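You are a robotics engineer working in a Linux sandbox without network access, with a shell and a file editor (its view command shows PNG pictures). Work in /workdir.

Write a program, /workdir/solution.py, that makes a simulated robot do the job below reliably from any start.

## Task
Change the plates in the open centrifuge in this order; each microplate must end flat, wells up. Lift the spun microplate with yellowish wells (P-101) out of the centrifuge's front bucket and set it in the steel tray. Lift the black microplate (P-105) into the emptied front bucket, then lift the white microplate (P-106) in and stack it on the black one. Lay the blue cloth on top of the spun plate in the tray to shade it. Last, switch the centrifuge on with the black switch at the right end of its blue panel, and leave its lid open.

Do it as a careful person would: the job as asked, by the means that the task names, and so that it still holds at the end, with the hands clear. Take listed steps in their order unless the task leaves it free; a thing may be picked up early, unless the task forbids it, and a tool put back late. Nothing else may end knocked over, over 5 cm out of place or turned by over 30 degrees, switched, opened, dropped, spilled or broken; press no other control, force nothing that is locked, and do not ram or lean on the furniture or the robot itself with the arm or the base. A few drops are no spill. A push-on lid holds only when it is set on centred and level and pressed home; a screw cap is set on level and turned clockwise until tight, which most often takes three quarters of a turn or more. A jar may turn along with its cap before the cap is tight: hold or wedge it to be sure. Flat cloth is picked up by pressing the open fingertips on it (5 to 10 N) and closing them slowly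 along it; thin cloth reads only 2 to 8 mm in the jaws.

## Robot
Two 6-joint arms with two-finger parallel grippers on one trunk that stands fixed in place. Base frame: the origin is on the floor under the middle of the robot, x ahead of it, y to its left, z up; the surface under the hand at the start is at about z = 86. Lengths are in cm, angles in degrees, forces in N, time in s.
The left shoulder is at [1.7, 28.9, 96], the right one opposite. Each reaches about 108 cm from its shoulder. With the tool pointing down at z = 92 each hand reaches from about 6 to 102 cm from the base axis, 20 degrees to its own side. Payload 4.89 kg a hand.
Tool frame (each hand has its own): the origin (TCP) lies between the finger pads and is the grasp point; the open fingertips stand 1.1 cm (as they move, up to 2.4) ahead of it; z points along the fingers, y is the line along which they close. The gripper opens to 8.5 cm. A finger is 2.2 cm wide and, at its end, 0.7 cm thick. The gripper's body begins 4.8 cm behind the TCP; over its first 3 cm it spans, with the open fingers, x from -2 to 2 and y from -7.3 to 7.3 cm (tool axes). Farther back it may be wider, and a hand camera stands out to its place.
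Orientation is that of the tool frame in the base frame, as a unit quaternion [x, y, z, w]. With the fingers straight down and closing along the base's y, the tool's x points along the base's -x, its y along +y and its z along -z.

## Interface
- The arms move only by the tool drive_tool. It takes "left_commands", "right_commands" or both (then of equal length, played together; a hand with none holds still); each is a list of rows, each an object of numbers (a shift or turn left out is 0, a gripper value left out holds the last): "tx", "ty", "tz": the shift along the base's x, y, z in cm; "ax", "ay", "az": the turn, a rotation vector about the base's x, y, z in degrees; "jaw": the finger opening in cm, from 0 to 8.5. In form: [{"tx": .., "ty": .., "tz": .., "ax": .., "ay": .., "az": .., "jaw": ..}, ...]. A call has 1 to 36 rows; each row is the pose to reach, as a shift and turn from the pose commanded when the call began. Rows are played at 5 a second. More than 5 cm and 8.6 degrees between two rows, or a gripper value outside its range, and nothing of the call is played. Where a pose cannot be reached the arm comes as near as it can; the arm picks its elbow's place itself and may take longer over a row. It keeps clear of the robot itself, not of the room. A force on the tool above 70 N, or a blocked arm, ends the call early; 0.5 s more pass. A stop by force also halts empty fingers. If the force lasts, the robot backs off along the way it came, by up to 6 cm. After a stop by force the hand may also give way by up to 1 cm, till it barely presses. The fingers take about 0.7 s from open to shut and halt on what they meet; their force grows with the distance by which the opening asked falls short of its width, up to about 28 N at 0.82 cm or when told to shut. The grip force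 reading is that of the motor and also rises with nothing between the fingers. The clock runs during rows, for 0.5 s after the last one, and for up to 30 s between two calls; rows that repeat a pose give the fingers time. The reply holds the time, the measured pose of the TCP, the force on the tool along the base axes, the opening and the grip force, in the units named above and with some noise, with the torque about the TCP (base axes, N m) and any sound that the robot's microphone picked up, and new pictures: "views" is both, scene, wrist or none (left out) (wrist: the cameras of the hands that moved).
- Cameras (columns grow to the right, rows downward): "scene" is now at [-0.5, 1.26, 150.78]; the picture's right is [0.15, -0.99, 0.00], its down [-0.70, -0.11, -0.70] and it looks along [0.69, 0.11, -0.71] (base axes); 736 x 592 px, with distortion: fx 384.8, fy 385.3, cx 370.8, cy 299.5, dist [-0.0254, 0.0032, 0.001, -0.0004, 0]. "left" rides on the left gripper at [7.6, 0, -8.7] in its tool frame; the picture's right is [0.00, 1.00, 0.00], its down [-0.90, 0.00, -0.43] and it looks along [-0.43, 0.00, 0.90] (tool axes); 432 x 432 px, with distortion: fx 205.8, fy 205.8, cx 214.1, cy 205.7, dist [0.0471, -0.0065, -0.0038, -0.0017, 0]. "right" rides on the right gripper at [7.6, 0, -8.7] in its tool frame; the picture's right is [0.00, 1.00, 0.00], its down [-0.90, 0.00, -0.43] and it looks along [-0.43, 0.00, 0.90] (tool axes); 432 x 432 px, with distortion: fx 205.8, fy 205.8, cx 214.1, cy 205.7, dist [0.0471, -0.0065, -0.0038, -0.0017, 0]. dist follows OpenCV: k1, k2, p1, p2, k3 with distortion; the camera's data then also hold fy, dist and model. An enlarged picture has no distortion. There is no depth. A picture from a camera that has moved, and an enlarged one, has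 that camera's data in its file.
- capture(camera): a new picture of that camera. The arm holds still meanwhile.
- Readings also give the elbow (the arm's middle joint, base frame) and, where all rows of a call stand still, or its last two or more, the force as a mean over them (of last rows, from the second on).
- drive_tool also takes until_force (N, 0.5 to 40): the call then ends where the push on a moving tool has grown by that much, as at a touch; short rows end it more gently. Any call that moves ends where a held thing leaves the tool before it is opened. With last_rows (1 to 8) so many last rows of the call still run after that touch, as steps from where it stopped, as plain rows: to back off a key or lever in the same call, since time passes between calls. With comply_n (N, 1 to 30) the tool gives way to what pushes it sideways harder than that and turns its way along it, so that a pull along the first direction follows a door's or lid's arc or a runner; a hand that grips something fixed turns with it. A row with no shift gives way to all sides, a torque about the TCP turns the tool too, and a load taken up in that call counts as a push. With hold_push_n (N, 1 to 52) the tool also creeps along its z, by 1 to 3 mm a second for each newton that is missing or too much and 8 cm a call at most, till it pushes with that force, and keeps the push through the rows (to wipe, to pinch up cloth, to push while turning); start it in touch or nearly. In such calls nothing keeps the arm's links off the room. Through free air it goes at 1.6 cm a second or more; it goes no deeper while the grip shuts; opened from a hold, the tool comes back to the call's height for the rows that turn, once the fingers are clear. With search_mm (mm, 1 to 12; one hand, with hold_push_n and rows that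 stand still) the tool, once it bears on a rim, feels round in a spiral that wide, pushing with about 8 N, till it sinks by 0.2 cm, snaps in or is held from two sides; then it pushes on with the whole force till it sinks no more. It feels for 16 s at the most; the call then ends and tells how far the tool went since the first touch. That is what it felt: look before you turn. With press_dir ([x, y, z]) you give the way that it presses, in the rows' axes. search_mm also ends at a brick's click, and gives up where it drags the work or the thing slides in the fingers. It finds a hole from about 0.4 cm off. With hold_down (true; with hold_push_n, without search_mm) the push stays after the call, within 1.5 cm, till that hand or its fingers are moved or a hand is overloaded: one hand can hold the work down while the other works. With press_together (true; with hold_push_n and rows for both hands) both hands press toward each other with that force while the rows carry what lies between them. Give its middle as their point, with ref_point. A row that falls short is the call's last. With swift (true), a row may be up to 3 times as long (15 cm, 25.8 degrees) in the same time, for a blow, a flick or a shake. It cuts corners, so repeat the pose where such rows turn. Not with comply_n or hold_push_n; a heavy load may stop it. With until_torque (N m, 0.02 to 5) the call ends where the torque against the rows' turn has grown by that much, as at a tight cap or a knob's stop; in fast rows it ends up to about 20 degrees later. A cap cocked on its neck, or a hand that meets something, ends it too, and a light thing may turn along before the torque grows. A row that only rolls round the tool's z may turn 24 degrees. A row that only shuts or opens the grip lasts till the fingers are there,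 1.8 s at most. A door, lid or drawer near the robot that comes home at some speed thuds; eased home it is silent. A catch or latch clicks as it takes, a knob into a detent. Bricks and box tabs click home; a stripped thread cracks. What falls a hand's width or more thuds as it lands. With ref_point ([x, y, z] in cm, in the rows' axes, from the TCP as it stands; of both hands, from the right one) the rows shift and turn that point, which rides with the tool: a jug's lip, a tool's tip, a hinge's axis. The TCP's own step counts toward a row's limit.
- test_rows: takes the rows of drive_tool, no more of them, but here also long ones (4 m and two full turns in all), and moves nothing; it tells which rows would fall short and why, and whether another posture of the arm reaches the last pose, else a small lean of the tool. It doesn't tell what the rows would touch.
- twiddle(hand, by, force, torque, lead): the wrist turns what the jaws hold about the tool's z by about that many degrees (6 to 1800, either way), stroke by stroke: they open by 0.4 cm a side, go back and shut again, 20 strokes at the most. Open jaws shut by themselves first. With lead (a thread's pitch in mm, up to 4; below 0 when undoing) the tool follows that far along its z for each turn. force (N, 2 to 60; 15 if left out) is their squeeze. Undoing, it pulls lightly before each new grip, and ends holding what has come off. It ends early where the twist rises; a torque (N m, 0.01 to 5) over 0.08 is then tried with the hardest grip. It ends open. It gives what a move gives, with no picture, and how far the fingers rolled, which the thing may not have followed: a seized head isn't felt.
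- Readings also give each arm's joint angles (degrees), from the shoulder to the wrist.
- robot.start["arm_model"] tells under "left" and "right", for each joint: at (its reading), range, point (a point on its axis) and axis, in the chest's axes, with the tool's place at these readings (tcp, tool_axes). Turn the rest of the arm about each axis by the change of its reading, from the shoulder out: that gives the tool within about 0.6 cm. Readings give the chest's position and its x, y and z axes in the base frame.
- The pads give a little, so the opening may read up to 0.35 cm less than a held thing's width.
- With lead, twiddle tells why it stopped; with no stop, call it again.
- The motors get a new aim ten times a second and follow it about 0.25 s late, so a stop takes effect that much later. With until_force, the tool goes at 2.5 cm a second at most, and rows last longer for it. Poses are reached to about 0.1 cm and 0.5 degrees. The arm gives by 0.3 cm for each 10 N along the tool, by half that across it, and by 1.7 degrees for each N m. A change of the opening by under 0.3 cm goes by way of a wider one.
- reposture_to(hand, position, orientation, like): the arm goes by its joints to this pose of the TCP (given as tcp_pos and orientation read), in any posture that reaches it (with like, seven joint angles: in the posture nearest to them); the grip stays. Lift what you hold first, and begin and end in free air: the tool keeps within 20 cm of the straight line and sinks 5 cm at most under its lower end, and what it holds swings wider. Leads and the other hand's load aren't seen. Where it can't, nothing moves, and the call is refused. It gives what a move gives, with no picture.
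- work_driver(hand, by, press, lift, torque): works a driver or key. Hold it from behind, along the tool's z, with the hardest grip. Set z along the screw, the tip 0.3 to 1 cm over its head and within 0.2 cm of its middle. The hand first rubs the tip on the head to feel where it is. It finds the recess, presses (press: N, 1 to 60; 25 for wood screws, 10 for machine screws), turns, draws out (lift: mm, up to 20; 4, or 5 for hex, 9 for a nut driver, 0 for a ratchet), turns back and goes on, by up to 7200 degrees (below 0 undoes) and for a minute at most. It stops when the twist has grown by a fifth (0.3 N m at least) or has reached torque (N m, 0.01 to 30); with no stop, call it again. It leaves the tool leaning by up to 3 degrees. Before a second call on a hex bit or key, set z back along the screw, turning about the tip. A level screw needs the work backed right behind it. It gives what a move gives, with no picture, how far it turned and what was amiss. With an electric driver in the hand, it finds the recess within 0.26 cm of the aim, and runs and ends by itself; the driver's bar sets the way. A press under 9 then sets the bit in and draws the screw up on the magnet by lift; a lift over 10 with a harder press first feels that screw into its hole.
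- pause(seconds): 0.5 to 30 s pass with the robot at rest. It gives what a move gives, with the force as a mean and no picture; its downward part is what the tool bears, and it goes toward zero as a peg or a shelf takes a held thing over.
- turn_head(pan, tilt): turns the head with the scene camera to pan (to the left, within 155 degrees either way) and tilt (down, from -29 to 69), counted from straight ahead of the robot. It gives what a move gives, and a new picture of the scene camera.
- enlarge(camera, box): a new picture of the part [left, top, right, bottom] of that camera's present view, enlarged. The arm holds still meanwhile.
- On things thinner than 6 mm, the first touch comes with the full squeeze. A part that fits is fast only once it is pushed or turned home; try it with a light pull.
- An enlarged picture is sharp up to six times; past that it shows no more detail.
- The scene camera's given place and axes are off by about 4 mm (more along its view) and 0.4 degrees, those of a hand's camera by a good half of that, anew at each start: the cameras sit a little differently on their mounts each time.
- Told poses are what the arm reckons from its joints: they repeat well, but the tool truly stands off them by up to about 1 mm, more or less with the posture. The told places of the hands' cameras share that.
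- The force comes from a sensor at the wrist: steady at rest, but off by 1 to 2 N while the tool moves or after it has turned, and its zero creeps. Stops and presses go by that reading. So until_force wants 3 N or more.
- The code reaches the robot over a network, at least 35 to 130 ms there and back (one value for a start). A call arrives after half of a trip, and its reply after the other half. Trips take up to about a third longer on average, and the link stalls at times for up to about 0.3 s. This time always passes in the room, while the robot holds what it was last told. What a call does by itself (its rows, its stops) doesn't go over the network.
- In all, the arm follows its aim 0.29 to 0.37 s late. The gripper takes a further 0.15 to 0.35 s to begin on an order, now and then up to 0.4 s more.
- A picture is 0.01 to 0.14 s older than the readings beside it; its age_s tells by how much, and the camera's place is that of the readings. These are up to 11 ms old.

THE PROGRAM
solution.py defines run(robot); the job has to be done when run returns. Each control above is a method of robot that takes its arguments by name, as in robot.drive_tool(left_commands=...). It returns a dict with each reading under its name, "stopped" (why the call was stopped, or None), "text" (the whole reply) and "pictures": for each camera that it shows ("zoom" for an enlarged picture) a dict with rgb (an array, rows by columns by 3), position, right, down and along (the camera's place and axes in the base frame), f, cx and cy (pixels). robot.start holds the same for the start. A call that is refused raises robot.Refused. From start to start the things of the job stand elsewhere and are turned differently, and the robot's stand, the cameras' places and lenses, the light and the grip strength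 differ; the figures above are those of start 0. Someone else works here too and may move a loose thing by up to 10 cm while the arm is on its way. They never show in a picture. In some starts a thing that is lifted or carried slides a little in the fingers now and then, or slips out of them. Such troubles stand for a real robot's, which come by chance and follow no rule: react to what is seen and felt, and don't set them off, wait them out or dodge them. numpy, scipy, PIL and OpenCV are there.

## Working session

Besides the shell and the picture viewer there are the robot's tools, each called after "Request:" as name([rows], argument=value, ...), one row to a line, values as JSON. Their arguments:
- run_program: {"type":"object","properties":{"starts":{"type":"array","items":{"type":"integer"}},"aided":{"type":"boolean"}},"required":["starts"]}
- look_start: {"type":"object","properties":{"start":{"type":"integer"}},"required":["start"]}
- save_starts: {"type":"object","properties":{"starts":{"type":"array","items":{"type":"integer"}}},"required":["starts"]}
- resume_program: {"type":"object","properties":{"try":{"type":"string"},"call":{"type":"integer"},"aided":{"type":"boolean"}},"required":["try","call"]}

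Start 0 reads:
t: 0.0
left_tcp_pos: [54.7, 12.16, 115.03]
left_orientation: [0.0, 1.0, 0.0, 0.0]
left_wrist_force: [0.0, 0.0, 0.0]
left_moment: [0.0, 0.0, 0.0]
left_opening: 8.5
left_grasp_force: 0.2
left_joint angles: [17.9, 8.6, 0.0, 79.6, 88.2, 90.0, 18.0]
left_elbow: [11.8, 39.4, 137.99]
right_tcp_pos: [49.08, -27.11, 118.43]
right_orientation: [0.0, 1.0, 0.0, 0.0]
right_wrist_force: [0.0, 0.0, 0.0]
right_moment: [0.0, 0.0, 0.0]
right_opening: 8.5
right_grasp_force: 0.0
right_joint angles: [2.0, -7.3, 0.0, 90.7, 83.4, 90.0, 2.0]
right_elbow: [0.59, -41.5, 138.19]
chest position: [0.0, -0.0, 95.99]
chest axes: [[1.0, 0.0, 0.0], [0.0, 1.0, 0.0], [0.0, 0.0, 1.0]]
head pan, tilt: [8.8, 45.3]
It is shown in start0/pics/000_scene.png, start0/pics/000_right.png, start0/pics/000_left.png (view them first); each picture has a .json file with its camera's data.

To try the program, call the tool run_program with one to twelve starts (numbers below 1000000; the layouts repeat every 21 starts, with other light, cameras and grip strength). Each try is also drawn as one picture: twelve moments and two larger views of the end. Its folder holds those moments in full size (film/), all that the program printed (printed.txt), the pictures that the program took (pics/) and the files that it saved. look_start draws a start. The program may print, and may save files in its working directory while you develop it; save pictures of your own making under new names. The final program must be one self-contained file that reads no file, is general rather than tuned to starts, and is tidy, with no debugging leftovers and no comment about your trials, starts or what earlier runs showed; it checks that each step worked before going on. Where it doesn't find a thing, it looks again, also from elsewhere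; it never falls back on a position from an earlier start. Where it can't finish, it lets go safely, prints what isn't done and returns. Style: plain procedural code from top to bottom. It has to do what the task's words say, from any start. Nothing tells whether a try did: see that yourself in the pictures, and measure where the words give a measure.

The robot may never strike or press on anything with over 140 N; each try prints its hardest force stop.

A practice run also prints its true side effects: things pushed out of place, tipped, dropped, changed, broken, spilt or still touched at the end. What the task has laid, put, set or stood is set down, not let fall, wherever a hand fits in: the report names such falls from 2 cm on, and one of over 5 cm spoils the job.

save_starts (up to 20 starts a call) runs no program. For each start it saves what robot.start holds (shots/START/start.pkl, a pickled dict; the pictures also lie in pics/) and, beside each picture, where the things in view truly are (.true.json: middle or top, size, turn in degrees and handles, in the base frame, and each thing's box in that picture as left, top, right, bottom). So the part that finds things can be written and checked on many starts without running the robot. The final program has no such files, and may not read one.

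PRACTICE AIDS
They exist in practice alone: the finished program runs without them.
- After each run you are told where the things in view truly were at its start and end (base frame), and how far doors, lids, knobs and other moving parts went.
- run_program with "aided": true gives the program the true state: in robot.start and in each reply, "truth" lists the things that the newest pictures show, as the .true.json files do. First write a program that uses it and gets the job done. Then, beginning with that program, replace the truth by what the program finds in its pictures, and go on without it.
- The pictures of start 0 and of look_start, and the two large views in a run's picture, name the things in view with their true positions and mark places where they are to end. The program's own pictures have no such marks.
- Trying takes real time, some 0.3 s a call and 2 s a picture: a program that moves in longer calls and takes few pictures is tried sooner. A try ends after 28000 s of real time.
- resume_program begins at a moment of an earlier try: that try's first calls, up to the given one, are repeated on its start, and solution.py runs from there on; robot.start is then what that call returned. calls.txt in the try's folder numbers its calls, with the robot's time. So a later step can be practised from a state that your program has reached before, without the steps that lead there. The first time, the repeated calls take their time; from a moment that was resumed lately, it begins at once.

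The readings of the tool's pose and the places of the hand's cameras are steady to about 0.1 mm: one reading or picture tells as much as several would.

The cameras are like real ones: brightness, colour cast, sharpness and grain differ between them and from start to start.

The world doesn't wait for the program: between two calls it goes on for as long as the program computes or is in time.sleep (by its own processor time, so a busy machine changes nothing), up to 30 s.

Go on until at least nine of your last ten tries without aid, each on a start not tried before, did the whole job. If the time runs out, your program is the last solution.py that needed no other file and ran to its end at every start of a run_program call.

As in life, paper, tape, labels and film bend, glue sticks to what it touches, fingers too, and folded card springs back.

```bash
cd /workdir; ls -laR . | head -50; cat start0/pics/*.json; nproc; free -g; python3 -c "import cv2, numpy, scipy; print(cv2.__version__, numpy.__version__, scipy.__version__)"
```

```text
.:
total 16
drwxr-xr-x  4 agent agent 4096 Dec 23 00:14 .
drwxr-xr-x 22 root  root  4096 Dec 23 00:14 ..
drwxr-xr-x  2 agent agent 4096 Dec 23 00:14 pics
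drwxr-xr-x  3 agent agent 4096 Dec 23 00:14 start0

./pics:
total 8
drwxr-xr-x 2 agent agent 4096 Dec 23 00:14 .
drwxr-xr-x 4 agent agent 4096 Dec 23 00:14 ..

./start0:
total 12
drwxr-xr-x 3 agent agent 4096 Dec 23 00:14 .
drwxr-xr-x 4 agent agent 4096 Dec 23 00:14 ..
drwxr-xr-x 2 agent agent 4096 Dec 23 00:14 pics

./start0/pics:
total 1168
drwxr-xr-x 2 agent agent   4096 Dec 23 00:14 .
drwxr-xr-x 3 agent agent   4096 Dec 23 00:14 ..
-rw-r--r-- 1 agent agent    273 Jan  1  1970 000_left.json
-rw-r--r-- 1 agent agent 278691 Jan  1  1970 000_left.png
-rw-r--r-- 1 agent agent    272 Jan  1  1970 000_right.json
-rw-r--r-- 1 agent agent 251964 Jan  1  1970 000_right.png
-rw-r--r-- 1 agent agent    270 Jan  1  1970 000_scene.json
-rw-r--r-- 1 agent agent 636466 Jan  1  1970 000_scene.png
{"position": [47.07, 12.17, 123.69], "right": [-0.0015, 1.0, 0.0008], "down": [0.9024, 0.0011, 0.4308], "along": [0.4308, 0.0013, -0.9024], "f": 205.8, "cx": 214.1, "cy": 205.7, "fy": 205.8, "dist": [0.0471, -0.0065, -0.0038, -0.0017, 0], "model": "radial", "age_s": 0.022}{"position": [41.5, -27.03, 127.1], "right": [-0.0007, 1.0, 0.0001], "down": [0.9026, 0.0006, 0.4304], "along": [0.4304, 0.0004, -0.9026], "f": 205.8, "cx": 214.1, "cy": 205.7, "fy": 205.8, "dist": [0.0471, -0.0065, -0.0038, -0.0017, 0], "model": "radial", "age_s": 0.046}{"position": [-0.5, 1.26, 150.78], "right": [0.1536, -0.9881, 0.0], "down": [-0.7024, -0.1092, -0.7033], "along": [0.695, 0.108, -0.7109], "f": 384.8, "cx": 370.8, "cy": 299.5, "fy": 385.3, "dist": [-0.0254, 0.0032, 0.001, -0.0004, 0], "model": "radial", "age_s": 0.045}2
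               total        used        free      shared  buff/cache   available
Mem:               3           0           3           0           0           3
Swap:              0           0           0
4.12.0 2.3.5 1.16.1
```

View /workdir/start0/pics/000_scene.png

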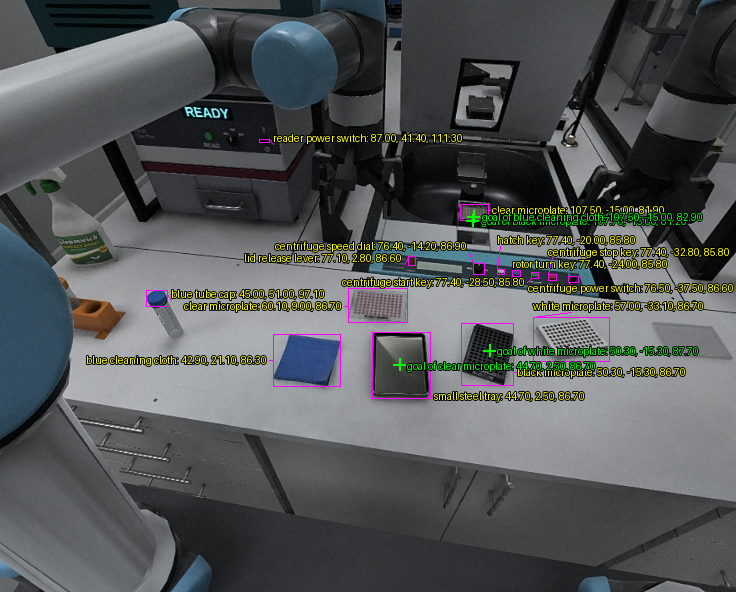

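View /workdir/start0/pics/000_right.png

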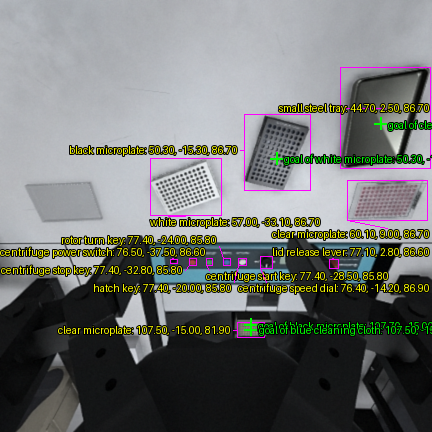

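View /workdir/start0/pics/000_left.png

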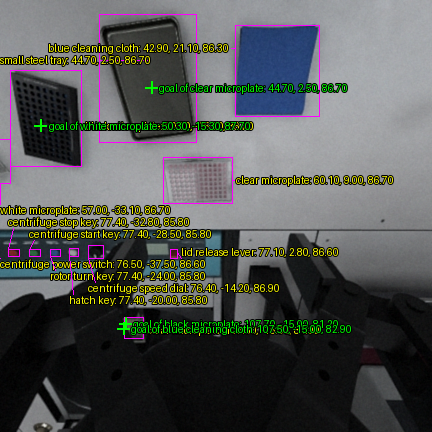

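Request:
save_starts(starts=[0,1,2,3,4,5,6,7,8,9,10,11,12,13,14,15,16,17,18,19])

```text
shots/0: start.pkl, pics/000_scene.true.json, pics/000_right.true.json, pics/000_left.true.json
shots/1: start.pkl, pics/000_scene.true.json, pics/000_right.true.json, pics/000_left.true.json
shots/2: start.pkl, pics/000_scene.true.json, pics/000_right.true.json, pics/000_left.true.json
shots/3: start.pkl, pics/000_scene.true.json, pics/000_right.true.json, pics/000_left.true.json
shots/4: start.pkl, pics/000_scene.true.json, pics/000_right.true.json, pics/000_left.true.json
shots/5: start.pkl, pics/000_scene.true.json, pics/000_right.true.json, pics/000_left.true.json
shots/6: start.pkl, pics/000_scene.true.json, pics/000_right.true.json, pics/000_left.true.json
shots/7: start.pkl, pics/000_scene.true.json, pics/000_right.true.json, pics/000_left.true.json
shots/8: start.pkl, pics/000_scene.true.json, pics/000_right.true.json, pics/000_left.true.json
shots/9: start.pkl, pics/000_scene.true.json, pics/000_right.true.json, pics/000_left.true.json
shots/10: start.pkl, pics/000_scene.true.json, pics/000_right.true.json, pics/000_left.true.json
shots/11: start.pkl, pics/000_scene.true.json, pics/000_right.true.json, pics/000_left.true.json
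shots/12: start.pkl, pics/000_scene.true.json, pics/000_right.true.json, pics/000_left.true.json
shots/13: start.pkl, pics/000_scene.true.json, pics/000_right.true.json, pics/000_left.true.json
shots/14: start.pkl, pics/000_scene.true.json, pics/000_right.true.json, pics/000_left.true.json
shots/15: start.pkl, pics/000_scene.true.json, pics/000_right.true.json, pics/000_left.true.json
shots/16: start.pkl, pics/000_scene.true.json, pics/000_right.true.json, pics/000_left.true.json
shots/17: start.pkl, pics/000_scene.true.json, pics/000_right.true.json, pics/000_left.true.json
shots/18: start.pkl, pics/000_scene.true.json, pics/000_right.true.json, pics/000_left.true.json
shots/19: start.pkl, pics/000_scene.true.json, pics/000_right.true.json, pics/000_left.true.json
```

Request:
look_start(start=1)

```text
t: 0.0
left_tcp_pos: [46.94, 6.93, 115.26]
left_orientation: [0.0, 1.0, 0.0, 0.0]
left_wrist_force: [0.0, 0.0, 0.0]
left_moment: [0.0, 0.0, 0.0]
left_opening: 8.53
left_grasp_force: 0.1
left_joint angles: [26.2, 4.1, 0.0, 84.4, 88.4, 90.0, 26.2]
left_elbow: [8.4, 40.01, 138.39]
right_tcp_pos: [51.78, -33.76, 112.75]
right_orientation: [0.0, 1.0, 0.001, 0.001]
right_wrist_force: [0.0, 0.0, 0.0]
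right_moment: [0.0, 0.0, 0.0]
right_opening: 8.53
right_grasp_force: 0.1
right_joint angles: [-6.5, -6.3, 0.0, 98.2, 92.0, 89.9, -6.6]
right_elbow: [1.41, -40.79, 138.21]
chest position: [-0.01, 0.01, 95.99]
chest axes: [[1.0, -0.0002, 0.0], [0.0002, 1.0, 0.0], [0.0, 0.0, 1.0]]
head pan, tilt: [6.6, 43.6]
pictures: runs/002_start1/pics/000_scene.png, runs/002_start1/pics/000_right.png, runs/002_start1/pics/000_left.png
```

```bash
cd /workdir; ls shots/0 shots/0/pics; python3 -c "
import json,pickle
d=json.load(open('shots/0/pics/000_scene.true.json'))
print(type(d))
for t in (d if isinstance(d,list) else d.items()): print(t)
s=pickle.load(open('shots/0/start.pkl','rb'))
for k,v in s.items():
    if k=='pictures':
        for c,p in v.items(): print(c,{kk:(vv if kk!='rgb' else vv.shape) for kk,vv in p.items()})
    else: print(k,v)
"
```

```text
shots/0:
pics
start.pkl

shots/0/pics:
000_left.json
000_left.png
000_left.true.json
000_right.json
000_right.png
000_right.true.json
000_scene.json
000_scene.png
000_scene.true.json
<class 'dict'>
('time_s', 0.0)
('things', [{'name': 'clear microplate', 'centre': [107.5, -15.0, 81.9], 'size': [12.8, 8.6, 1.4], 'yaw': 0.0, 'tilt': 0, 'foot_top_z': [81.2, 82.6], 'box': [460, 204, 488, 220]}, {'name': 'small steel tray', 'centre': [44.7, 2.5, 86.7], 'size': [11.0, 15.0, 1.4], 'yaw': 97.0, 'tilt': 0, 'foot_top_z': [86.0, 87.4], 'box': [372, 332, 430, 398]}, {'name': 'black microplate', 'centre': [50.3, -15.3, 86.7], 'size': [12.8, 8.6, 1.4], 'yaw': -14.0, 'tilt': 0, 'foot_top_z': [86.0, 87.4], 'box': [461, 323, 513, 385]}, {'name': 'centrifuge bucket B', 'top': [107.7, -15.0, 81.2], 'size': [9.0, 13.2], 'yaw': -90.0}, {'name': 'white microplate', 'centre': [57.0, -33.1, 86.7], 'size': [12.8, 8.6, 1.4], 'yaw': 111.0, 'tilt': 0, 'foot_top_z':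 [86.0, 87.4], 'box': [533, 317, 609, 361]}, {'name': 'blue cleaning cloth', 'centre': [42.9, 21.1, 86.3], 'corners': [[48.5, 15.5, 86.2], [48.6, 26.4, 86.3], [37.6, 26.6, 86.1], [37.6, 15.6, 86.1]], 'top_z': 87.8, 'own_corners': [[37.6, 26.6, 86.1], [37.4, 26.1, 86.3], [37.6, 26.0, 86.5], [38.0, 26.5, 86.6]], 'lies_open': 0.28, 'box': [273, 334, 340, 386]}, {'name': 'centrifuge power switch', 'centre': [76.5, -37.5, 86.6], 'handles': [[76.3, -37.5, 87.1]], 'moves': 'turns', 'axis': [0.0, 1.0, 0.0], 'pivot': [76.8, -37.5, 85.6], 'now': -18.0, 'shut_open': [-18.0, 18.0], 'box': [568, 276, 578, 282]}, {'name': 'clear microplate', 'centre': [60.1, 9.0, 86.7], 'size': [12.8, 8.6, 1.4], 'yaw': -88.0, 'tilt': 0, 'foot_top_z': [86.0, 87.4], 'box': [348, 288, 407, 322]}, {'name': 'lid release lever', 'centre': [77.1, 2.8, 86.6], 'handles': [[77.3, 2.8, 87.1]], 'moves': 'turns', 'axis': [0.0, 1.0, 0.0], 'pivot': [76.8, 2.8, 85.6], 'now': 18.0, 'shut_open': [-18.0, 18.0], 'box': [408, 256, 415, 265]}, {'name': 'centrifuge start key', 'centre': [77.4, -28.5, 85.8], 'handles': [[77.4, -28.5, 86.2]], 'moves': 'slides', 'axis': [0.0, 0.0, -1.0], 'now': -0.0, 'shut_open': [0.0, 0.3], 'box': [531, 272, 538, 278]}, {'name': 'rotor turn key', 'centre': [77.4, -24.0, 85.8], 'handles': [[77.4, -24.0, 86.2]], 'moves': 'slides', 'axis': [0.0, 0.0, -1.0], 'now': -0.0, 'shut_open': [0.0, 0.3], 'box': [512, 270, 520, 276]}, {'name': 'centrifuge stop key', 'centre': [77.4, -32.8, 85.8], 'handles': [[77.4, -32.8, 86.2]], 'moves': 'slides', 'axis': [0.0, 0.0, -1.0], 'now': -0.0, 'shut_open': [0.0, 0.3], 'box': [548, 274, 556, 280]}, {'name': 'reader power switch', 'centre': [87.0, 41.4, 111.3], 'handles': [[86.5, 41.4, 111.5]], 'moves': 'turns', 'axis': [0.0, 1.0, 0.0], 'pivot': [88.0, 41.4, 111.0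], 'now': 18.0, 'shut_open': [-18.0, 18.0], 'box': [259, 139, 269, 142]}, {'name': 'centrifuge speed dial', 'centre': [76.4, -14.2, 86.9], 'handles': [[76.4, -14.2, 87.2]], 'moves': 'turns', 'axis': [0.0, 0.0, -1.0], 'pivot': [76.4, -14.2, 85.6], 'now': 0.0, 'shut_open': [-60.0, 60.0], 'box': [473, 263, 484, 274]}, {'name': 'blue tube cap', 'centre': [45.0, 51.0, 97.1], 'size': [3.4, 3.4, 1.2], 'yaw': -90.0, 'tilt': 0, 'foot_top_z': [96.5, 97.7], 'box': [146, 290, 167, 306]}, {'name': 'hatch key', 'centre': [77.4, -20.0, 85.8], 'handles': [[77.4, -20.0, 86.2]], 'moves': 'slides', 'axis': [0.0, 0.0, -1.0], 'now': -0.0, 'shut_open': [0.0, 0.3], 'box': [497, 269, 504, 274]}])
stopped None
text t: 0.0
left_tcp_pos: [54.7, 12.16, 115.03]
left_orientation: [0.0, 1.0, 0.0, 0.0]
left_wrist_force: [0.0, 0.0, 0.0]
left_moment: [0.0, 0.0, 0.0]
left_opening: 8.5
left_grasp_force: 0.2
left_joint angles: [17.9, 8.6, 0.0, 79.6, 88.2, 90.0, 18.0]
left_elbow: [11.8, 39.4, 137.99]
right_tcp_pos: [49.08, -27.11, 118.43]
right_orientation: [0.0, 1.0, 0.0, 0.0]
right_wrist_force: [0.0, 0.0, 0.0]
right_moment: [0.0, 0.0, 0.0]
right_opening: 8.5
right_grasp_force: 0.0
right_joint angles: [2.0, -7.3, 0.0, 90.7, 83.4, 90.0, 2.0]
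right_elbow: [0.59, -41.5, 138.19]
chest position: [0.0, -0.0, 95.99]
chest axes: [[1.0, 0.0, 0.0], [0.0, 1.0, 0.0], [0.0, 0.0, 1.0]]
head pan, tilt: [8.8, 45.3]
t 0.0
left_tcp_pos [54.7, 12.16, 115.03]
left_orientation [0.0, 1.0, 0.0, 0.0]
left_wrist_force [0.0, 0.0, 0.0]
left_moment [0.0, 0.0, 0.0]
left_opening 8.5
left_grasp_force 0.2
left_joint angles [17.9, 8.6, 0.0, 79.6, 88.2, 90.0, 18.0]
left_elbow [11.8, 39.4, 137.99]
right_tcp_pos [49.08, -27.11, 118.43]
right_orientation [0.0, 1.0, 0.0, 0.0]
right_wrist_force [0.0, 0.0, 0.0]
right_moment [0.0, 0.0, 0.0]
right_opening 8.5
right_grasp_force 0.0
right_joint angles [2.0, -7.3, 0.0, 90.7, 83.4, 90.0, 2.0]
right_elbow [0.59, -41.5, 138.19]
chest position [0.0, -0.0, 95.99]
chest axes [[1.0, 0.0, 0.0], [0.0, 1.0, 0.0], [0.0, 0.0, 1.0]]
head pan, tilt [8.8, 45.3]
scene {'position': array([ -0.5 ,   1.26, 150.78]), 'right': array([ 0.1536, -0.9881,  0.    ]), 'down': array([-0.7024, -0.1092, -0.7033]), 'along': array([ 0.695 ,  0.108 , -0.7109]), 'f': 384.8, 'cx': 370.8, 'cy': 299.5, 'fy': 385.3, 'dist': array([-0.0254,  0.0032,  0.001 , -0.0004,  0.    ]), 'model': 'radial', 'age_s': 0.045, 'rgb': (592, 736, 3)}
right {'position': array([ 41.5 , -27.03, 127.1 ]), 'right': array([-7.e-04,  1.e+00,  1.e-04]), 'down': array([9.026e-01, 6.000e-04, 4.304e-01]), 'along': array([ 4.304e-01,  4.000e-04, -9.026e-01]), 'f': 205.8, 'cx': 214.1, 'cy': 205.7, 'fy': 205.8, 'dist': array([ 0.0471, -0.0065, -0.0038, -0.0017,  0.    ]), 'model': 'radial', 'age_s': 0.046, 'rgb': (432, 432, 3)}
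left {'position': array([ 47.07,  12.17, 123.69]), 'right': array([-1.5e-03,  1.0e+00,  8.0e-04]), 'down': array([0.9024, 0.0011, 0.4308]), 'along': array([ 0.4308,  0.0013, -0.9024]), 'f': 205.8, 'cx': 214.1, 'cy': 205.7, 'fy': 205.8, 'dist': array([ 0.0471, -0.0065, -0.0038, -0.0017,  0.    ]), 'model': 'radial', 'age_s': 0.022, 'rgb': (432, 432, 3)}
arm_model {'left': {'at': [17.93, 8.59, 0.0, 79.64, 88.25, 90.0, 17.97], 'range': [[-170.0, 170.0], [-95.0, 112.0], [0.0, 0.0], [2.0, 164.0], [-66.0, 273.0], [-170.0, 170.0], [-175.0, 175.0]], 'point': [[6.0, 42.0, 0.0], [1.75, 28.87, 0.0], [1.75, 28.87, 0.0], [11.82, 39.38, 42.02], [49.1, 27.32, 43.24], [45.19, 15.24, 43.24], [54.71, 12.16, 33.24]], 'axis': [[0.0, 0.0, -1.0], [0.3078, 0.9515, 0.0], [0.0, 0.0, 0.0], [0.3078, 0.9515, 0.0], [-0.3078, -0.9515, 0.0], [0.9515, -0.3078, 0.0004], [-0.0004, 0.0001, 1.0]], 'slides': [False, False, False, False, False, False, False], 'tcp': [54.72, 12.16, 19.04], 'tool_axes': [[-1.0, -0.0007, -0.0004], [-0.0007, 1.0, -0.0001], [0.0004, -0.0001, -1.0]]}, 'right': {'at': [2.0, -7.27, 0.0, 90.71, 83.42, 90.05, 2.01], 'range': [[-170.0, 170.0], [-95.0, 112.0], [0.0, 0.0], [2.0, 164.0], [-66.0, 273.0], [-170.0, 170.0], [-175.0, 175.0]], 'point': [[6.0, -42.0, 0.0], [5.52, -28.21, 0.0], [5.52, -28.21, 0.0], [0.6, -41.49, 42.16], [39.52, -40.13, 46.64], [39.08, -27.44, 46.64], [49.07, -27.1, 36.63]], 'axis': [[0.0, 0.0, 1.0], [-0.0349, 0.9994, 0.0], [0.0, 0.0, 0.0], [-0.0349, 0.9994, 0.0], [0.0349, -0.9994, 0.0], [-0.9994, -0.0349, 0.0004], [-0.0003, -0.0008, -1.0]], 'slides': [False, False, False, False, False, False, False], 'tcp': [49.07, -27.11, 22.43], 'tool_axes': [[-1.0, 0.0001, 0.0003], [0.0001, 1.0, -0.0008], [-0.0003, -0.0008, -1.0]]}}
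```

View /workdir/shots/0/pics/000_scene.png

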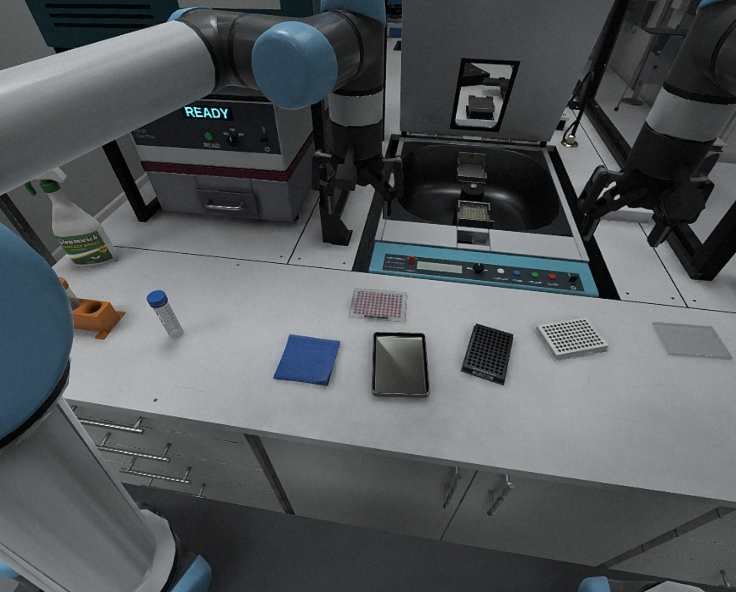

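View /workdir/runs/002_start1/pics/000_scene.png

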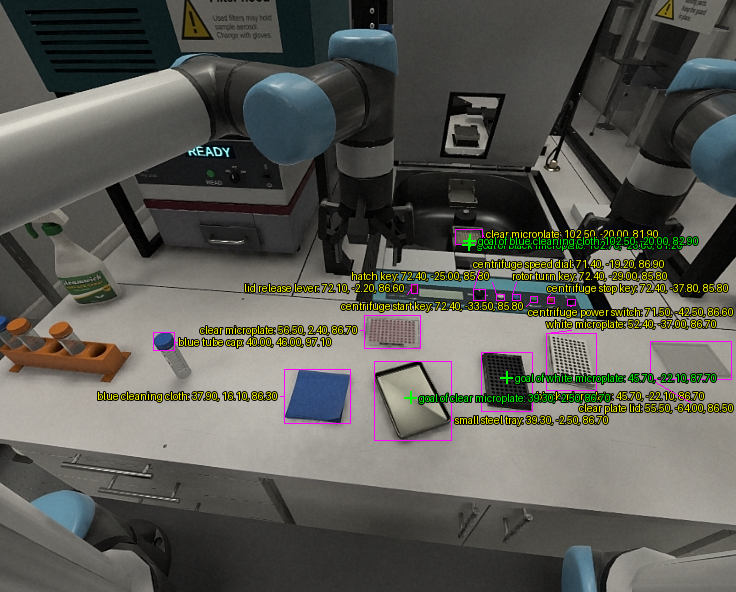

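Request:
save_starts(starts=[20,21,22,23,24,25,26,27,28,29,30,31,32,33,34,35,36,37,38,39])

```text
shots/20: start.pkl, pics/000_scene.true.json, pics/000_right.true.json, pics/000_left.true.json
shots/21: start.pkl, pics/000_scene.true.json, pics/000_right.true.json, pics/000_left.true.json
shots/22: start.pkl, pics/000_scene.true.json, pics/000_right.true.json, pics/000_left.true.json
shots/23: start.pkl, pics/000_scene.true.json, pics/000_right.true.json, pics/000_left.true.json
shots/24: start.pkl, pics/000_scene.true.json, pics/000_right.true.json, pics/000_left.true.json
shots/25: start.pkl, pics/000_scene.true.json, pics/000_right.true.json, pics/000_left.true.json
shots/26: start.pkl, pics/000_scene.true.json, pics/000_right.true.json, pics/000_left.true.json
shots/27: start.pkl, pics/000_scene.true.json, pics/000_right.true.json, pics/000_left.true.json
shots/28: start.pkl, pics/000_scene.true.json, pics/000_right.true.json, pics/000_left.true.json
shots/29: start.pkl, pics/000_scene.true.json, pics/000_right.true.json, pics/000_left.true.json
shots/30: start.pkl, pics/000_scene.true.json, pics/000_right.true.json, pics/000_left.true.json
shots/31: start.pkl, pics/000_scene.true.json, pics/000_right.true.json, pics/000_left.true.json
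shots/32: start.pkl, pics/000_scene.true.json, pics/000_right.true.json, pics/000_left.true.json
shots/33: start.pkl, pics/000_scene.true.json, pics/000_right.true.json, pics/000_left.true.json
shots/34: start.pkl, pics/000_scene.true.json, pics/000_right.true.json, pics/000_left.true.json
shots/35: start.pkl, pics/000_scene.true.json, pics/000_right.true.json, pics/000_left.true.json
shots/36: start.pkl, pics/000_scene.true.json, pics/000_right.true.json, pics/000_left.true.json
shots/37: start.pkl, pics/000_scene.true.json, pics/000_right.true.json, pics/000_left.true.json
shots/38: start.pkl, pics/000_scene.true.json, pics/000_right.true.json, pics/000_left.true.json
shots/39: start.pkl, pics/000_scene.true.json, pics/000_right.true.json, pics/000_left.true.json
```

```bash
cd /workdir; cat > tab.py <<'E'
import json,pickle,sys
for s in range(0,24):
    T={}
    for c in ['scene','left','right']:
        d=json.load(open(f'shots/{s}/pics/000_{c}.true.json'))
        for t in d['things']:
            T[(t['name'],tuple(t.get('centre',t.get('top'))))]=t
    st=pickle.load(open(f'shots/{s}/start.pkl','rb'))
    o=f'{s:2d} '
    for n,sh in [('centrifuge bucket','B'),('clear microplate','C'),('small steel tray','T'),('black micro','K'),('white micro','W'),('blue cleaning','cl'),('centrifuge power','sw'),('clear plate lid','lid')]:
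        for (nn,p),t in sorted(T.items(),key=lambda a:-a[0][1][0]):
            if nn.startswith(n): o+=f" {sh}({p[0]},{p[1]},{p[2]}|{t.get('yaw','')})"
    print(o)
    print('     ',st['left_tcp_pos'],st['right_tcp_pos'],st['head pan, tilt'],st['chest position'],st['pictures']['scene']['f'],st['pictures']['left']['f'],st['pictures']['scene']['rgb'].shape,st['pictures']['left']['rgb'].shape, (st['pictures']['left']['position']-st['left_tcp_pos']).round(2), st['pictures']['left']['along'])
E
python3 tab.py
```

```text
 0  B(107.7,-15.0,81.2|-90.0) C(107.5,-15.0,81.9|0.0) C(60.1,9.0,86.7|-88.0) T(44.7,2.5,86.7|97.0) K(50.3,-15.3,86.7|-14.0) W(57.0,-33.1,86.7|111.0) cl(42.9,21.1,86.3|) sw(76.5,-37.5,86.6|)
      [54.7, 12.16, 115.03] [49.08, -27.11, 118.43] [8.8, 45.3] [0.0, -0.0, 95.99] 384.8 205.8 (592, 736, 3) (432, 432, 3) [-7.63  0.01  8.66] [ 0.4308  0.0013 -0.9024]
 1  B(102.7,-20.0,81.2|-90.0) C(102.5,-20.0,81.9|0.0) C(56.5,2.4,86.7|-88.0) T(39.3,-2.5,86.7|-65.0) K(45.7,-22.1,86.7|179.0) W(52.4,-37.0,86.7|172.0) cl(37.9,16.1,86.3|) sw(71.5,-42.5,86.6|) lid(55.5,-64.0,86.5|-87.0)
      [46.94, 6.93, 115.26] [51.78, -33.76, 112.75] [6.6, 43.6] [-0.01, 0.01, 95.99] 361.6 205.8 (592, 736, 3) (432, 432, 3) [-7.51  0.04  8.66] [ 0.4304 -0.0015 -0.9026]
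 2  B(102.7,-25.0,81.2|-90.0) C(102.5,-25.0,81.9|0.0) C(58.4,-1.0,86.7|-88.0) T(39.9,-7.0,86.7|-90.0) K(46.8,-25.2,86.7|-115.0) W(55.5,-40.6,86.7|-90.0) cl(37.9,11.1,86.3|) sw(71.5,-47.5,86.6|) lid(55.5,-69.0,86.5|-87.0)
      [38.74, 1.66, 118.39] [59.94, -45.05, 114.77] [2.3, 42.4] [0.01, 0.02, 96.0] 350.8 205.8 (592, 736, 3) (432, 432, 3) [-7.54  0.05  8.66] [ 4.321e-01 -2.000e-04 -9.018e-01]
 3  B(102.7,-20.0,81.2|-90.0) C(102.5,-20.0,81.9|0.0) C(57.8,4.0,86.7|-88.0) T(40.5,-1.9,86.7|162.0) K(46.5,-17.5,86.7|0.0) W(54.4,-43.5,86.7|-14.0) cl(37.9,16.1,86.3|) sw(71.5,-42.5,86.6|) lid(55.5,-64.0,86.5|-87.0)
      [46.42, 9.71, 118.92] [63.37, -46.56, 113.09] [6.2, 54.1] [-0.01, -0.02, 96.0] 340.9 205.8 (592, 736, 3) (432, 432, 3) [-7.64  0.02  8.67] [ 0.4302 -0.0013 -0.9027]
 4  B(102.7,-25.0,81.2|-90.0) C(102.5,-25.0,81.9|0.0) C(54.7,-1.0,86.7|-88.0) T(37.8,-4.4,86.7|78.0) K(43.4,-22.5,86.7|0.0) W(51.5,-39.6,86.7|-73.0) cl(37.9,11.1,86.3|) sw(71.5,-47.5,86.6|) lid(55.5,-69.0,86.5|-87.0)
      [47.3, 3.52, 115.54] [41.02, -43.76, 121.02] [2.0, 49.3] [0.01, -0.01, 96.01] 392.4 205.8 (592, 736, 3) (432, 432, 3) [-7.5   0.06  8.66] [ 4.301e-01 -3.000e-04 -9.028e-01]
 5  B(102.7,-20.0,81.2|-90.0) C(102.5,-20.0,81.9|0.0) C(58.2,4.0,86.7|-88.0) T(39.7,-2.0,86.7|-90.0) K(45.8,-18.4,86.7|-58.0) W(54.7,-42.0,86.7|0.0) cl(37.9,16.1,86.3|) sw(71.5,-42.5,86.6|)
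      [47.17, 5.45, 116.52] [47.3, -30.06, 115.28] [6.5, 40.9] [-0.0, 0.0, 96.0] 343.5 205.8 (592, 736, 3) (432, 432, 3) [-7.6  -0.05  8.64] [ 4.307e-01  5.000e-04 -9.026e-01]
 6  B(102.7,-20.0,81.2|-90.0) C(102.5,-20.0,81.9|0.0) C(58.3,4.0,86.7|-88.0) T(39.8,-2.0,86.7|-90.0) K(45.6,-17.9,86.7|94.0) W(54.8,-42.0,86.7|0.0) cl(37.9,16.1,86.3|) sw(71.5,-42.5,86.6|) lid(55.5,-64.0,86.5|-87.0)
      [46.47, 9.94, 117.19] [57.09, -44.47, 120.16] [6.0, 44.0] [-0.01, 0.01, 95.99] 335.4 205.8 (592, 736, 3) (432, 432, 3) [-7.51 -0.04  8.64] [ 4.294e-01 -3.000e-04 -9.031e-01]
 7  B(102.7,-20.0,81.2|-90.0) C(102.5,-20.0,81.9|0.0) C(58.4,4.0,86.7|-88.0) T(38.2,0.2,86.7|88.0) K(45.7,-21.4,86.7|-93.0) W(54.2,-36.6,86.7|31.0) cl(37.9,16.1,86.3|) sw(71.5,-42.5,86.6|) lid(55.5,-64.0,86.5|-87.0)
      [46.71, 8.2, 114.14] [59.12, -38.01, 115.73] [4.5, 50.2] [0.01, 0.01, 96.01] 336.1 205.8 (592, 736, 3) (432, 432, 3) [-7.53 -0.03  8.68] [ 0.4303  0.0014 -0.9027]
 8  B(102.7,-20.0,81.2|-90.0) C(102.5,-20.0,81.9|0.0) C(56.5,5.8,86.7|-88.0) T(40.8,-0.7,86.7|114.0) K(45.2,-15.7,86.7|0.0) W(51.2,-30.3,86.7|31.0) cl(37.9,16.1,86.3|) sw(71.5,-42.5,86.6|) lid(55.5,-64.0,86.5|-87.0)
      [46.3, 10.37, 116.3] [49.39, -33.93, 117.41] [8.6, 54.5] [0.0, 0.01, 96.0] 363.8 205.8 (592, 736, 3) (432, 432, 3) [-7.65  0.04  8.69] [ 4.317e-01 -9.000e-04 -9.020e-01]
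 9  B(102.7,-20.0,81.2|-90.0) C(102.5,-20.0,81.9|0.0) C(58.6,4.0,86.7|-88.0) T(41.2,-1.1,86.7|116.0) K(46.9,-22.2,86.7|82.0) W(56.1,-42.8,86.7|92.0) cl(37.9,16.1,86.3|) sw(71.5,-42.5,86.6|)
      [47.27, 4.33, 112.28] [46.93, -30.7, 117.84] [4.6, 54.7] [0.01, -0.01, 96.0] 358.7 205.8 (592, 736, 3) (432, 432, 3) [-7.59  0.06  8.66] [ 4.295e-01  8.000e-04 -9.031e-01]
10  B(102.7,-20.0,81.2|-90.0) C(102.5,-20.0,81.9|0.0) C(57.2,4.0,86.7|-88.0) T(38.7,-2.0,86.7|-90.0) K(47.5,-17.5,86.7|34.0) W(53.1,-37.2,86.7|94.0) cl(37.9,16.1,86.3|) sw(71.5,-42.5,86.6|) lid(55.5,-64.0,86.5|-87.0)
      [46.13, 10.83, 121.82] [51.34, -36.36, 118.72] [6.4, 48.5] [0.01, -0.02, 96.01] 359.7 205.8 (592, 736, 3) (432, 432, 3) [-7.57  0.09  8.68] [ 4.297e-01  2.000e-04 -9.030e-01]
11  B(102.7,-20.0,81.2|-90.0) C(102.5,-20.0,81.9|0.0) C(57.9,4.0,86.7|-88.0) T(40.4,-0.2,86.7|124.0) K(47.5,-18.7,86.7|102.0) W(54.2,-36.3,86.7|-2.0) cl(37.9,16.1,86.3|) sw(71.5,-42.5,86.6|)
      [46.97, 6.67, 118.59] [45.58, -32.76, 120.2] [4.0, 54.0] [0.02, 0.01, 95.99] 316.0 205.8 (592, 736, 3) (432, 432, 3) [-7.58 -0.07  8.68] [ 4.321e-01  8.000e-04 -9.019e-01]
12  B(102.7,-25.0,81.2|-90.0) C(102.5,-25.0,81.9|0.0) C(56.5,1.0,86.7|-88.0) T(38.0,-5.0,86.7|-90.0) K(46.2,-23.5,86.7|-124.0) W(53.2,-40.2,86.7|0.0) cl(37.9,11.1,86.3|) sw(71.5,-47.5,86.6|) lid(55.5,-69.0,86.5|-87.0)
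      [47.34, 3.25, 115.21] [52.28, -41.79, 114.52] [1.8, 53.4] [-0.01, -0.01, 96.01] 319.9 205.8 (592, 736, 3) (432, 432, 3) [-7.54 -0.06  8.67] [ 4.293e-01  6.000e-04 -9.032e-01]
13  B(102.7,-20.0,81.2|-90.0) C(102.5,-20.0,81.9|0.0) C(56.5,2.6,86.7|-88.0) T(39.1,-4.0,86.7|161.0) K(45.2,-18.9,86.7|0.0) W(51.7,-41.1,86.7|-92.0) cl(37.9,16.1,86.3|) sw(71.5,-42.5,86.6|)
      [46.38, 9.92, 117.77] [46.34, -31.67, 121.25] [4.7, 50.5] [0.01, 0.01, 96.0] 341.2 205.8 (592, 736, 3) (432, 432, 3) [-7.53  0.06  8.67] [ 0.4296  0.0014 -0.903 ]
14  B(102.7,-20.0,81.2|-90.0) C(102.5,-20.0,81.9|0.0) C(55.2,4.0,86.7|-88.0) T(39.0,-2.7,86.7|79.0) K(45.4,-18.6,86.7|-63.0) W(49.9,-43.3,86.7|-102.0) cl(37.9,16.1,86.3|) sw(71.5,-42.5,86.6|) lid(55.5,-64.0,86.5|-87.0)
      [55.03, 10.59, 111.68] [57.8, -51.38, 118.42] [3.0, 44.5] [-0.01, 0.02, 96.0] 355.9 205.8 (592, 736, 3) (432, 432, 3) [-7.63  0.02  8.68] [ 0.4324 -0.0021 -0.9017]
15  B(102.7,-20.0,81.2|-90.0) C(102.5,-20.0,81.9|0.0) C(56.5,2.2,86.7|-88.0) T(40.9,-2.2,86.7|21.0) K(45.2,-19.3,86.7|0.0) W(54.5,-36.1,86.7|110.0) cl(37.9,16.1,86.3|) sw(71.5,-42.5,86.6|) lid(55.5,-64.0,86.5|-87.0)
      [38.08, 7.42, 122.02] [53.47, -44.4, 116.51] [6.4, 51.8] [-0.01, -0.02, 96.01] 312.2 205.8 (592, 736, 3) (432, 432, 3) [-7.63  0.04  8.67] [ 4.312e-01  5.000e-04 -9.022e-01]
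16  B(102.7,-20.0,81.2|-90.0) C(102.5,-20.0,81.9|0.0) C(54.7,4.0,86.7|-88.0) T(40.0,-3.6,86.7|-79.0) K(44.2,-22.3,86.7|-76.0) W(53.5,-40.0,86.7|20.0) cl(37.9,16.1,86.3|) sw(71.5,-42.5,86.6|) lid(55.5,-64.0,86.5|-87.0)
      [47.3, 3.38, 114.57] [53.11, -42.6, 118.63] [7.0, 47.2] [-0.0, 0.0, 96.01] 393.8 205.8 (592, 736, 3) (432, 432, 3) [-7.65 -0.01  8.64] [ 0.4316 -0.0015 -0.9021]
17  B(102.7,-20.0,81.2|-90.0) C(102.5,-20.0,81.9|0.0) C(56.5,2.1,86.7|-88.0) T(40.6,-2.7,86.7|39.0) K(45.2,-19.4,86.7|0.0) W(53.8,-37.4,86.7|132.0) cl(37.9,16.1,86.3|) sw(71.5,-42.5,86.6|) lid(55.5,-64.0,86.5|-87.0)
      [38.52, 4.84, 120.07] [59.78, -51.56, 112.66] [6.3, 51.8] [-0.01, -0.01, 96.0] 401.3 205.8 (592, 736, 3) (432, 432, 3) [-7.54  0.02  8.7 ] [ 4.310e-01  4.000e-04 -9.024e-01]
18  B(102.7,-20.0,81.2|-90.0) C(102.5,-20.0,81.9|0.0) C(58.0,4.0,86.7|-88.0) T(37.8,0.6,86.7|100.0) K(44.8,-19.1,86.7|139.0) W(53.4,-38.2,86.7|6.0) cl(37.9,16.1,86.3|) sw(71.5,-42.5,86.6|) lid(55.5,-64.0,86.5|-87.0)
      [46.98, 6.81, 113.95] [56.66, -50.22, 112.93] [4.9, 50.1] [0.01, 0.02, 96.01] 304.5 205.8 (592, 736, 3) (432, 432, 3) [-7.51 -0.02  8.66] [ 0.4312  0.0018 -0.9023]
19  B(102.7,-20.0,81.2|-90.0) C(102.5,-20.0,81.9|0.0) C(54.9,4.0,86.7|-88.0) T(40.0,1.7,86.7|-88.0) K(47.3,-16.1,86.7|-176.0) W(50.5,-36.2,86.7|170.0) cl(37.9,16.1,86.3|) sw(71.5,-42.5,86.6|) lid(55.5,-64.0,86.5|-87.0)
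      [47.01, 6.28, 112.36] [53.34, -47.41, 121.36] [9.0, 47.9] [-0.01, 0.0, 95.99] 348.9 205.8 (592, 736, 3) (432, 432, 3) [-7.63  0.02  8.67] [ 4.315e-01  8.000e-04 -9.021e-01]
20  B(102.7,-25.0,81.2|-90.0) C(102.5,-25.0,81.9|0.0) C(55.0,-1.0,86.7|-88.0) T(37.0,-6.3,86.7|-57.0) K(44.1,-25.4,86.7|50.0) W(51.5,-47.0,86.7|0.0) cl(37.9,11.1,86.3|) sw(71.5,-47.5,86.6|) lid(55.5,-69.0,86.5|-87.0)
      [38.75, 2.12, 121.08] [59.22, -53.04, 115.19] [3.1, 46.8] [-0.01, 0.02, 95.99] 337.0 205.8 (592, 736, 3) (432, 432, 3) [-7.58  0.09  8.64] [ 0.4296 -0.0016 -0.903 ]
21  B(107.7,-15.0,81.2|-90.0) C(107.5,-15.0,81.9|0.0) C(60.1,9.0,86.7|-88.0) T(44.7,2.5,86.7|97.0) K(50.3,-15.3,86.7|-14.0) W(57.0,-33.1,86.7|111.0) cl(42.9,21.1,86.3|) sw(76.5,-37.5,86.6|)
      [53.95, 15.25, 113.59] [49.37, -26.58, 121.58] [9.0, 48.5] [0.0, -0.0, 96.0] 296.2 205.8 (592, 736, 3) (432, 432, 3) [-7.64  0.04  8.66] [ 0.4314 -0.0018 -0.9022]
22  B(102.7,-20.0,81.2|-90.0) C(102.5,-20.0,81.9|0.0) C(56.5,2.4,86.7|-88.0) T(39.3,-2.5,86.7|-65.0) K(45.7,-22.1,86.7|179.0) W(52.4,-37.0,86.7|172.0) cl(37.9,16.1,86.3|) sw(71.5,-42.5,86.6|) lid(55.5,-64.0,86.5|-87.0)
      [38.25, 6.78, 121.77] [48.03, -44.97, 115.87] [8.0, 45.4] [0.01, 0.01, 96.01] 366.4 205.8 (592, 736, 3) (432, 432, 3) [-7.52  0.03  8.66] [ 0.4331 -0.0017 -0.9014]
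23  B(102.7,-25.0,81.2|-90.0) C(102.5,-25.0,81.9|0.0) C(58.4,-1.0,86.7|-88.0) T(39.9,-7.0,86.7|-90.0) K(46.8,-25.2,86.7|-115.0) W(55.5,-40.6,86.7|-89.0) cl(37.9,11.1,86.3|) sw(71.5,-47.5,86.6|)
      [55.47, 7.98, 111.67] [45.35, -32.98, 118.53] [3.8, 47.4] [-0.01, 0.0, 96.01] 380.4 205.8 (592, 736, 3) (432, 432, 3) [-7.57  0.05  8.67] [ 4.302e-01 -9.000e-04 -9.027e-01]
```

```bash
cd /workdir; cat > solution.py <<'E'
import numpy as np
from scipy.spatial.transform import Rotation as Rot
def run(robot):
    r=robot.start
    r=robot.turn_head(pan=-10,tilt=35)
    print(r['text'])
    p=r['pictures']['scene']
    def proj(P):
        d=np.array(P)-p['position']; z=d@p['along']
        return p['cx']+p['f']*(d@p['right'])/z,p['cy']+p['f']*(d@p['down'])/z
    for P,w in [((102.5,-20,82),60),((102.5,-20,82),30),((71.5,-42.5,86.6),30),((71.5,-25,86.6),130),((45.7,-22.1,86.7),50),((52.4,-37,86.7),50),((39.3,-2.5,86.7),55),((37.9,16.1,86.3),55),((56.5,2.4,86.7),50)]:
        u,v=proj(P)
        r=robot.enlarge(camera='scene',box=[int(u-w),int(v-w),int(u+w),int(v+w)])
        print(r['text'], {k:(v if k!='rgb' else v.shape) for k,v in r['pictures']['zoom'].items()})
E
```

```text
(no output)
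```

Request:
run_program(starts=[1], aided=true)

```text
start 1: the program ran to its end; ended at 2 s after 10 calls; force stops 0; side effects: none; picture: runs/004_start1/film.png
truly, at the start (base frame, cm): clear microplate middle [102.5, -20.0, 81.9], turned 0.0 degrees; small steel tray middle [39.3, -2.5, 86.7], turned -65.0 degrees; black microplate middle [45.7, -22.1, 86.7], turned 179.0 degrees; centrifuge bucket B top [102.7, -20.0, 81.2], turned -90.0 degrees; white microplate middle [52.4, -37.0, 86.7], turned 172.0 degrees; blue cleaning cloth middle [37.9, 16.1, 86.3], its own corners [[32.6, 21.6, 86.1], [32.4, 21.1, 86.3], [32.6, 21.0, 86.5], [33.0, 21.5, 86.6]], 28% lying open; centrifuge power switch middle [71.5, -42.5, 86.6], turned to -18.0 degrees (shut -18.0, open 18.0); clear microplate middle [56.5, 2.4, 86.7], turned -88.0 degrees; centrifuge start key middle [72.4, -33.5, 85.8], slid to -0.0 (shut 0.0, open 0.3); centrifuge stop key middle [72.4, -37.8, 85.8], slid to -0.0 (shut 0.0, open 0.3); rotor turn key middle [72.4, -29.0, 85.8], slid to -0.0 (shut 0.0, open 0.3); hatch key middle [72.4, -25.0, 85.8], slid to -0.0 (shut 0.0, open 0.3); centrifuge speed dial middle [71.4, -19.2, 86.9], turned to 0.0 degrees (shut -60.0, open 60.0); lid release lever middle [72.1, -2.2, 86.6], turned to 18.0 degrees (shut -18.0, open 18.0); clear plate lid middle [55.5, -64.0, 86.5], turned -87.0 degrees; blue tube cap middle [40.0, 46.0, 97.1], turned -90.0 degrees
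truly, at the end (base frame, cm): clear microplate middle [102.5, -20.0, 81.9], turned 0.0 degrees; small steel tray middle [39.3, -2.5, 86.7], turned -65.0 degrees; black microplate middle [45.7, -22.1, 86.7], turned 179.0 degrees; centrifuge bucket B top [102.7, -20.0, 81.2], turned -90.0 degrees; white microplate middle [52.4, -37.0, 86.7], turned 172.0 degrees; blue cleaning cloth middle [37.9, 16.1, 86.3], its own corners [[32.6, 21.6, 86.1], [32.4, 21.1, 86.3], [32.6, 21.0, 86.5], [33.0, 21.5, 86.6]], 28% lying open; centrifuge power switch middle [71.5, -42.5, 86.6], turned to -18.0 degrees (shut -18.0, open 18.0); clear microplate middle [56.5, 2.4, 86.7], turned -88.0 degrees; centrifuge start key middle [72.4, -33.5, 85.8], slid to -0.0 (shut 0.0, open 0.3); centrifuge stop key middle [72.4, -37.8, 85.8], slid to -0.0 (shut 0.0, open 0.3); rotor turn key middle [72.4, -29.0, 85.8], slid to -0.0 (shut 0.0, open 0.3); hatch key middle [72.4, -25.0, 85.8], slid to -0.0 (shut 0.0, open 0.3); centrifuge speed dial middle [71.4, -19.2, 86.9], turned to 0.0 degrees (shut -60.0, open 60.0); lid release lever middle [72.1, -2.2, 86.6], turned to 18.0 degrees (shut -18.0, open 18.0); clear plate lid middle [55.5, -64.0, 86.5], turned -87.0 degrees; blue tube cap middle [40.0, 46.0, 97.1], turned -90.0 degrees
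truly, parts that move: centrifuge power switch turns from -18 (shut) to 18 (open) degrees: -18 at the start, -18 to -18 on the way, -18 at the end; centrifuge start key slides from 0 (shut) to 3 (open) mm: -0 at the start, -0 to -0 on the way, -0 at the end; centrifuge stop key slides from 0 (shut) to 3 (open) mm: -0 at the start, -0 to -0 on the way, -0 at the end; rotor turn key slides from 0 (shut) to 3 (open) mm: -0 at the start, -0 to -0 on the way, -0 at the end; hatch key slides from 0 (shut) to 3 (open) mm: -0 at the start, -0 to -0 on the way, -0 at the end; centrifuge speed dial turns from -60 (shut) to 60 (open) degrees: 0 at the start, 0 to 0 on the way, 0 at the end; lid release lever turns from -18 (shut) to 18 (open) degrees: 18 at the start, 18 to 18 on the way, 18 at the end
1772.6, 'cx': 361.8, 'cy': 326.4, 'age_s': 0.05, 'rgb': (589, 736, 3)}
9.82 times; it has an f, cx and cy of its own {'position': array([  0.18,  -1.54, 152.31]), 'right': array([-0.1726, -0.985 ,  0.    ]), 'down': array([-0.5653,  0.0991, -0.8189]), 'along': array([ 0.8066, -0.1413, -0.574 ]), 'f': 3550.3, 'cx': 356.2, 'cy': 358.2, 'age_s': 0.053, 'rgb': (589, 736, 3)}
9.79 times; it has an f, cx and cy of its own {'position': array([  0.18,  -1.54, 152.31]), 'right': array([-0.1726, -0.985 ,  0.    ]), 'down': array([-0.5653,  0.0991, -0.8189]), 'along': array([ 0.8066, -0.1413, -0.5739]), 'f': 3540.3, 'cx': -616.1, 'cy': -34.3, 'age_s': 0.047, 'rgb': (589, 736, 3)}
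2.25 times; it has an f, cx and cy of its own {'position': array([  0.18,  -1.54, 152.31]), 'right': array([-0.1726, -0.985 ,  0.    ]), 'down': array([-0.5653,  0.0991, -0.8189]), 'along': array([ 0.8066, -0.1414, -0.5739]), 'f': 812.6, 'cx': 278.3, 'cy': 202.5, 'age_s': 0.05, 'rgb': (589, 736, 3)}
5.84 times; it has an f, cx and cy of its own {'position': array([  0.18,  -1.54, 152.31]), 'right': array([-0.1726, -0.985 ,  0.    ]), 'down': array([-0.5653,  0.0991, -0.8189]), 'along': array([ 0.8066, -0.1414, -0.5739]), 'f': 2110.5, 'cx': 31.6, 'cy': -411.1, 'age_s': 0.044, 'rgb': (589, 736, 3)}
5.84 times; it has an f, cx and cy of its own {'position': array([  0.18,  -1.54, 152.31]), 'right': array([-0.1726, -0.985 ,  0.    ]), 'down': array([-0.5653,  0.0991, -0.8189]), 'along': array([ 0.8066, -0.1414, -0.5739]), 'f': 2110.5, 'cx': -279.2, 'cy': -218.6, 'age_s': 0.047, 'rgb': (589, 736, 3)}
5.28 times; it has an f, cx and cy of its own {'position': array([  0.18,  -1.54, 152.31]), 'right': array([-0.1726, -0.985 ,  0.    ]), 'down': array([-0.5653,  0.0991, -0.8189]), 'along': array([ 0.8066, -0.1414, -0.5739]), 'f': 1910.7, 'cx': 532.0, 'cy': -573.6, 'age_s': 0.041, 'rgb': (589, 736, 3)}
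5.21 times; it has an f, cx and cy of its own {'position': array([  0.18,  -1.54, 152.31]), 'right': array([-0.1726, -0.985 ,  0.    ]), 'down': array([-0.5653,  0.0991, -0.8189]), 'along': array([ 0.8066, -0.1414, -0.5739]), 'f': 1884.8, 'cx': 1062.9, 'cy': -697.1, 'age_s': 0.045, 'rgb': (589, 736, 3)}
5.86 times; it has an f, cx and cy of its own {'position': array([  0.18,  -1.54, 152.31]), 'right': array([-0.1726, -0.985 ,  0.    ]), 'down': array([-0.5653,  0.0991, -0.8189]), 'along': array([ 0.8066, -0.1414, -0.5739]), 'f': 2117.6, 'cx': 719.6, 'cy': -278.1, 'age_s': 0.048, 'rgb': (589, 736, 3)}
```

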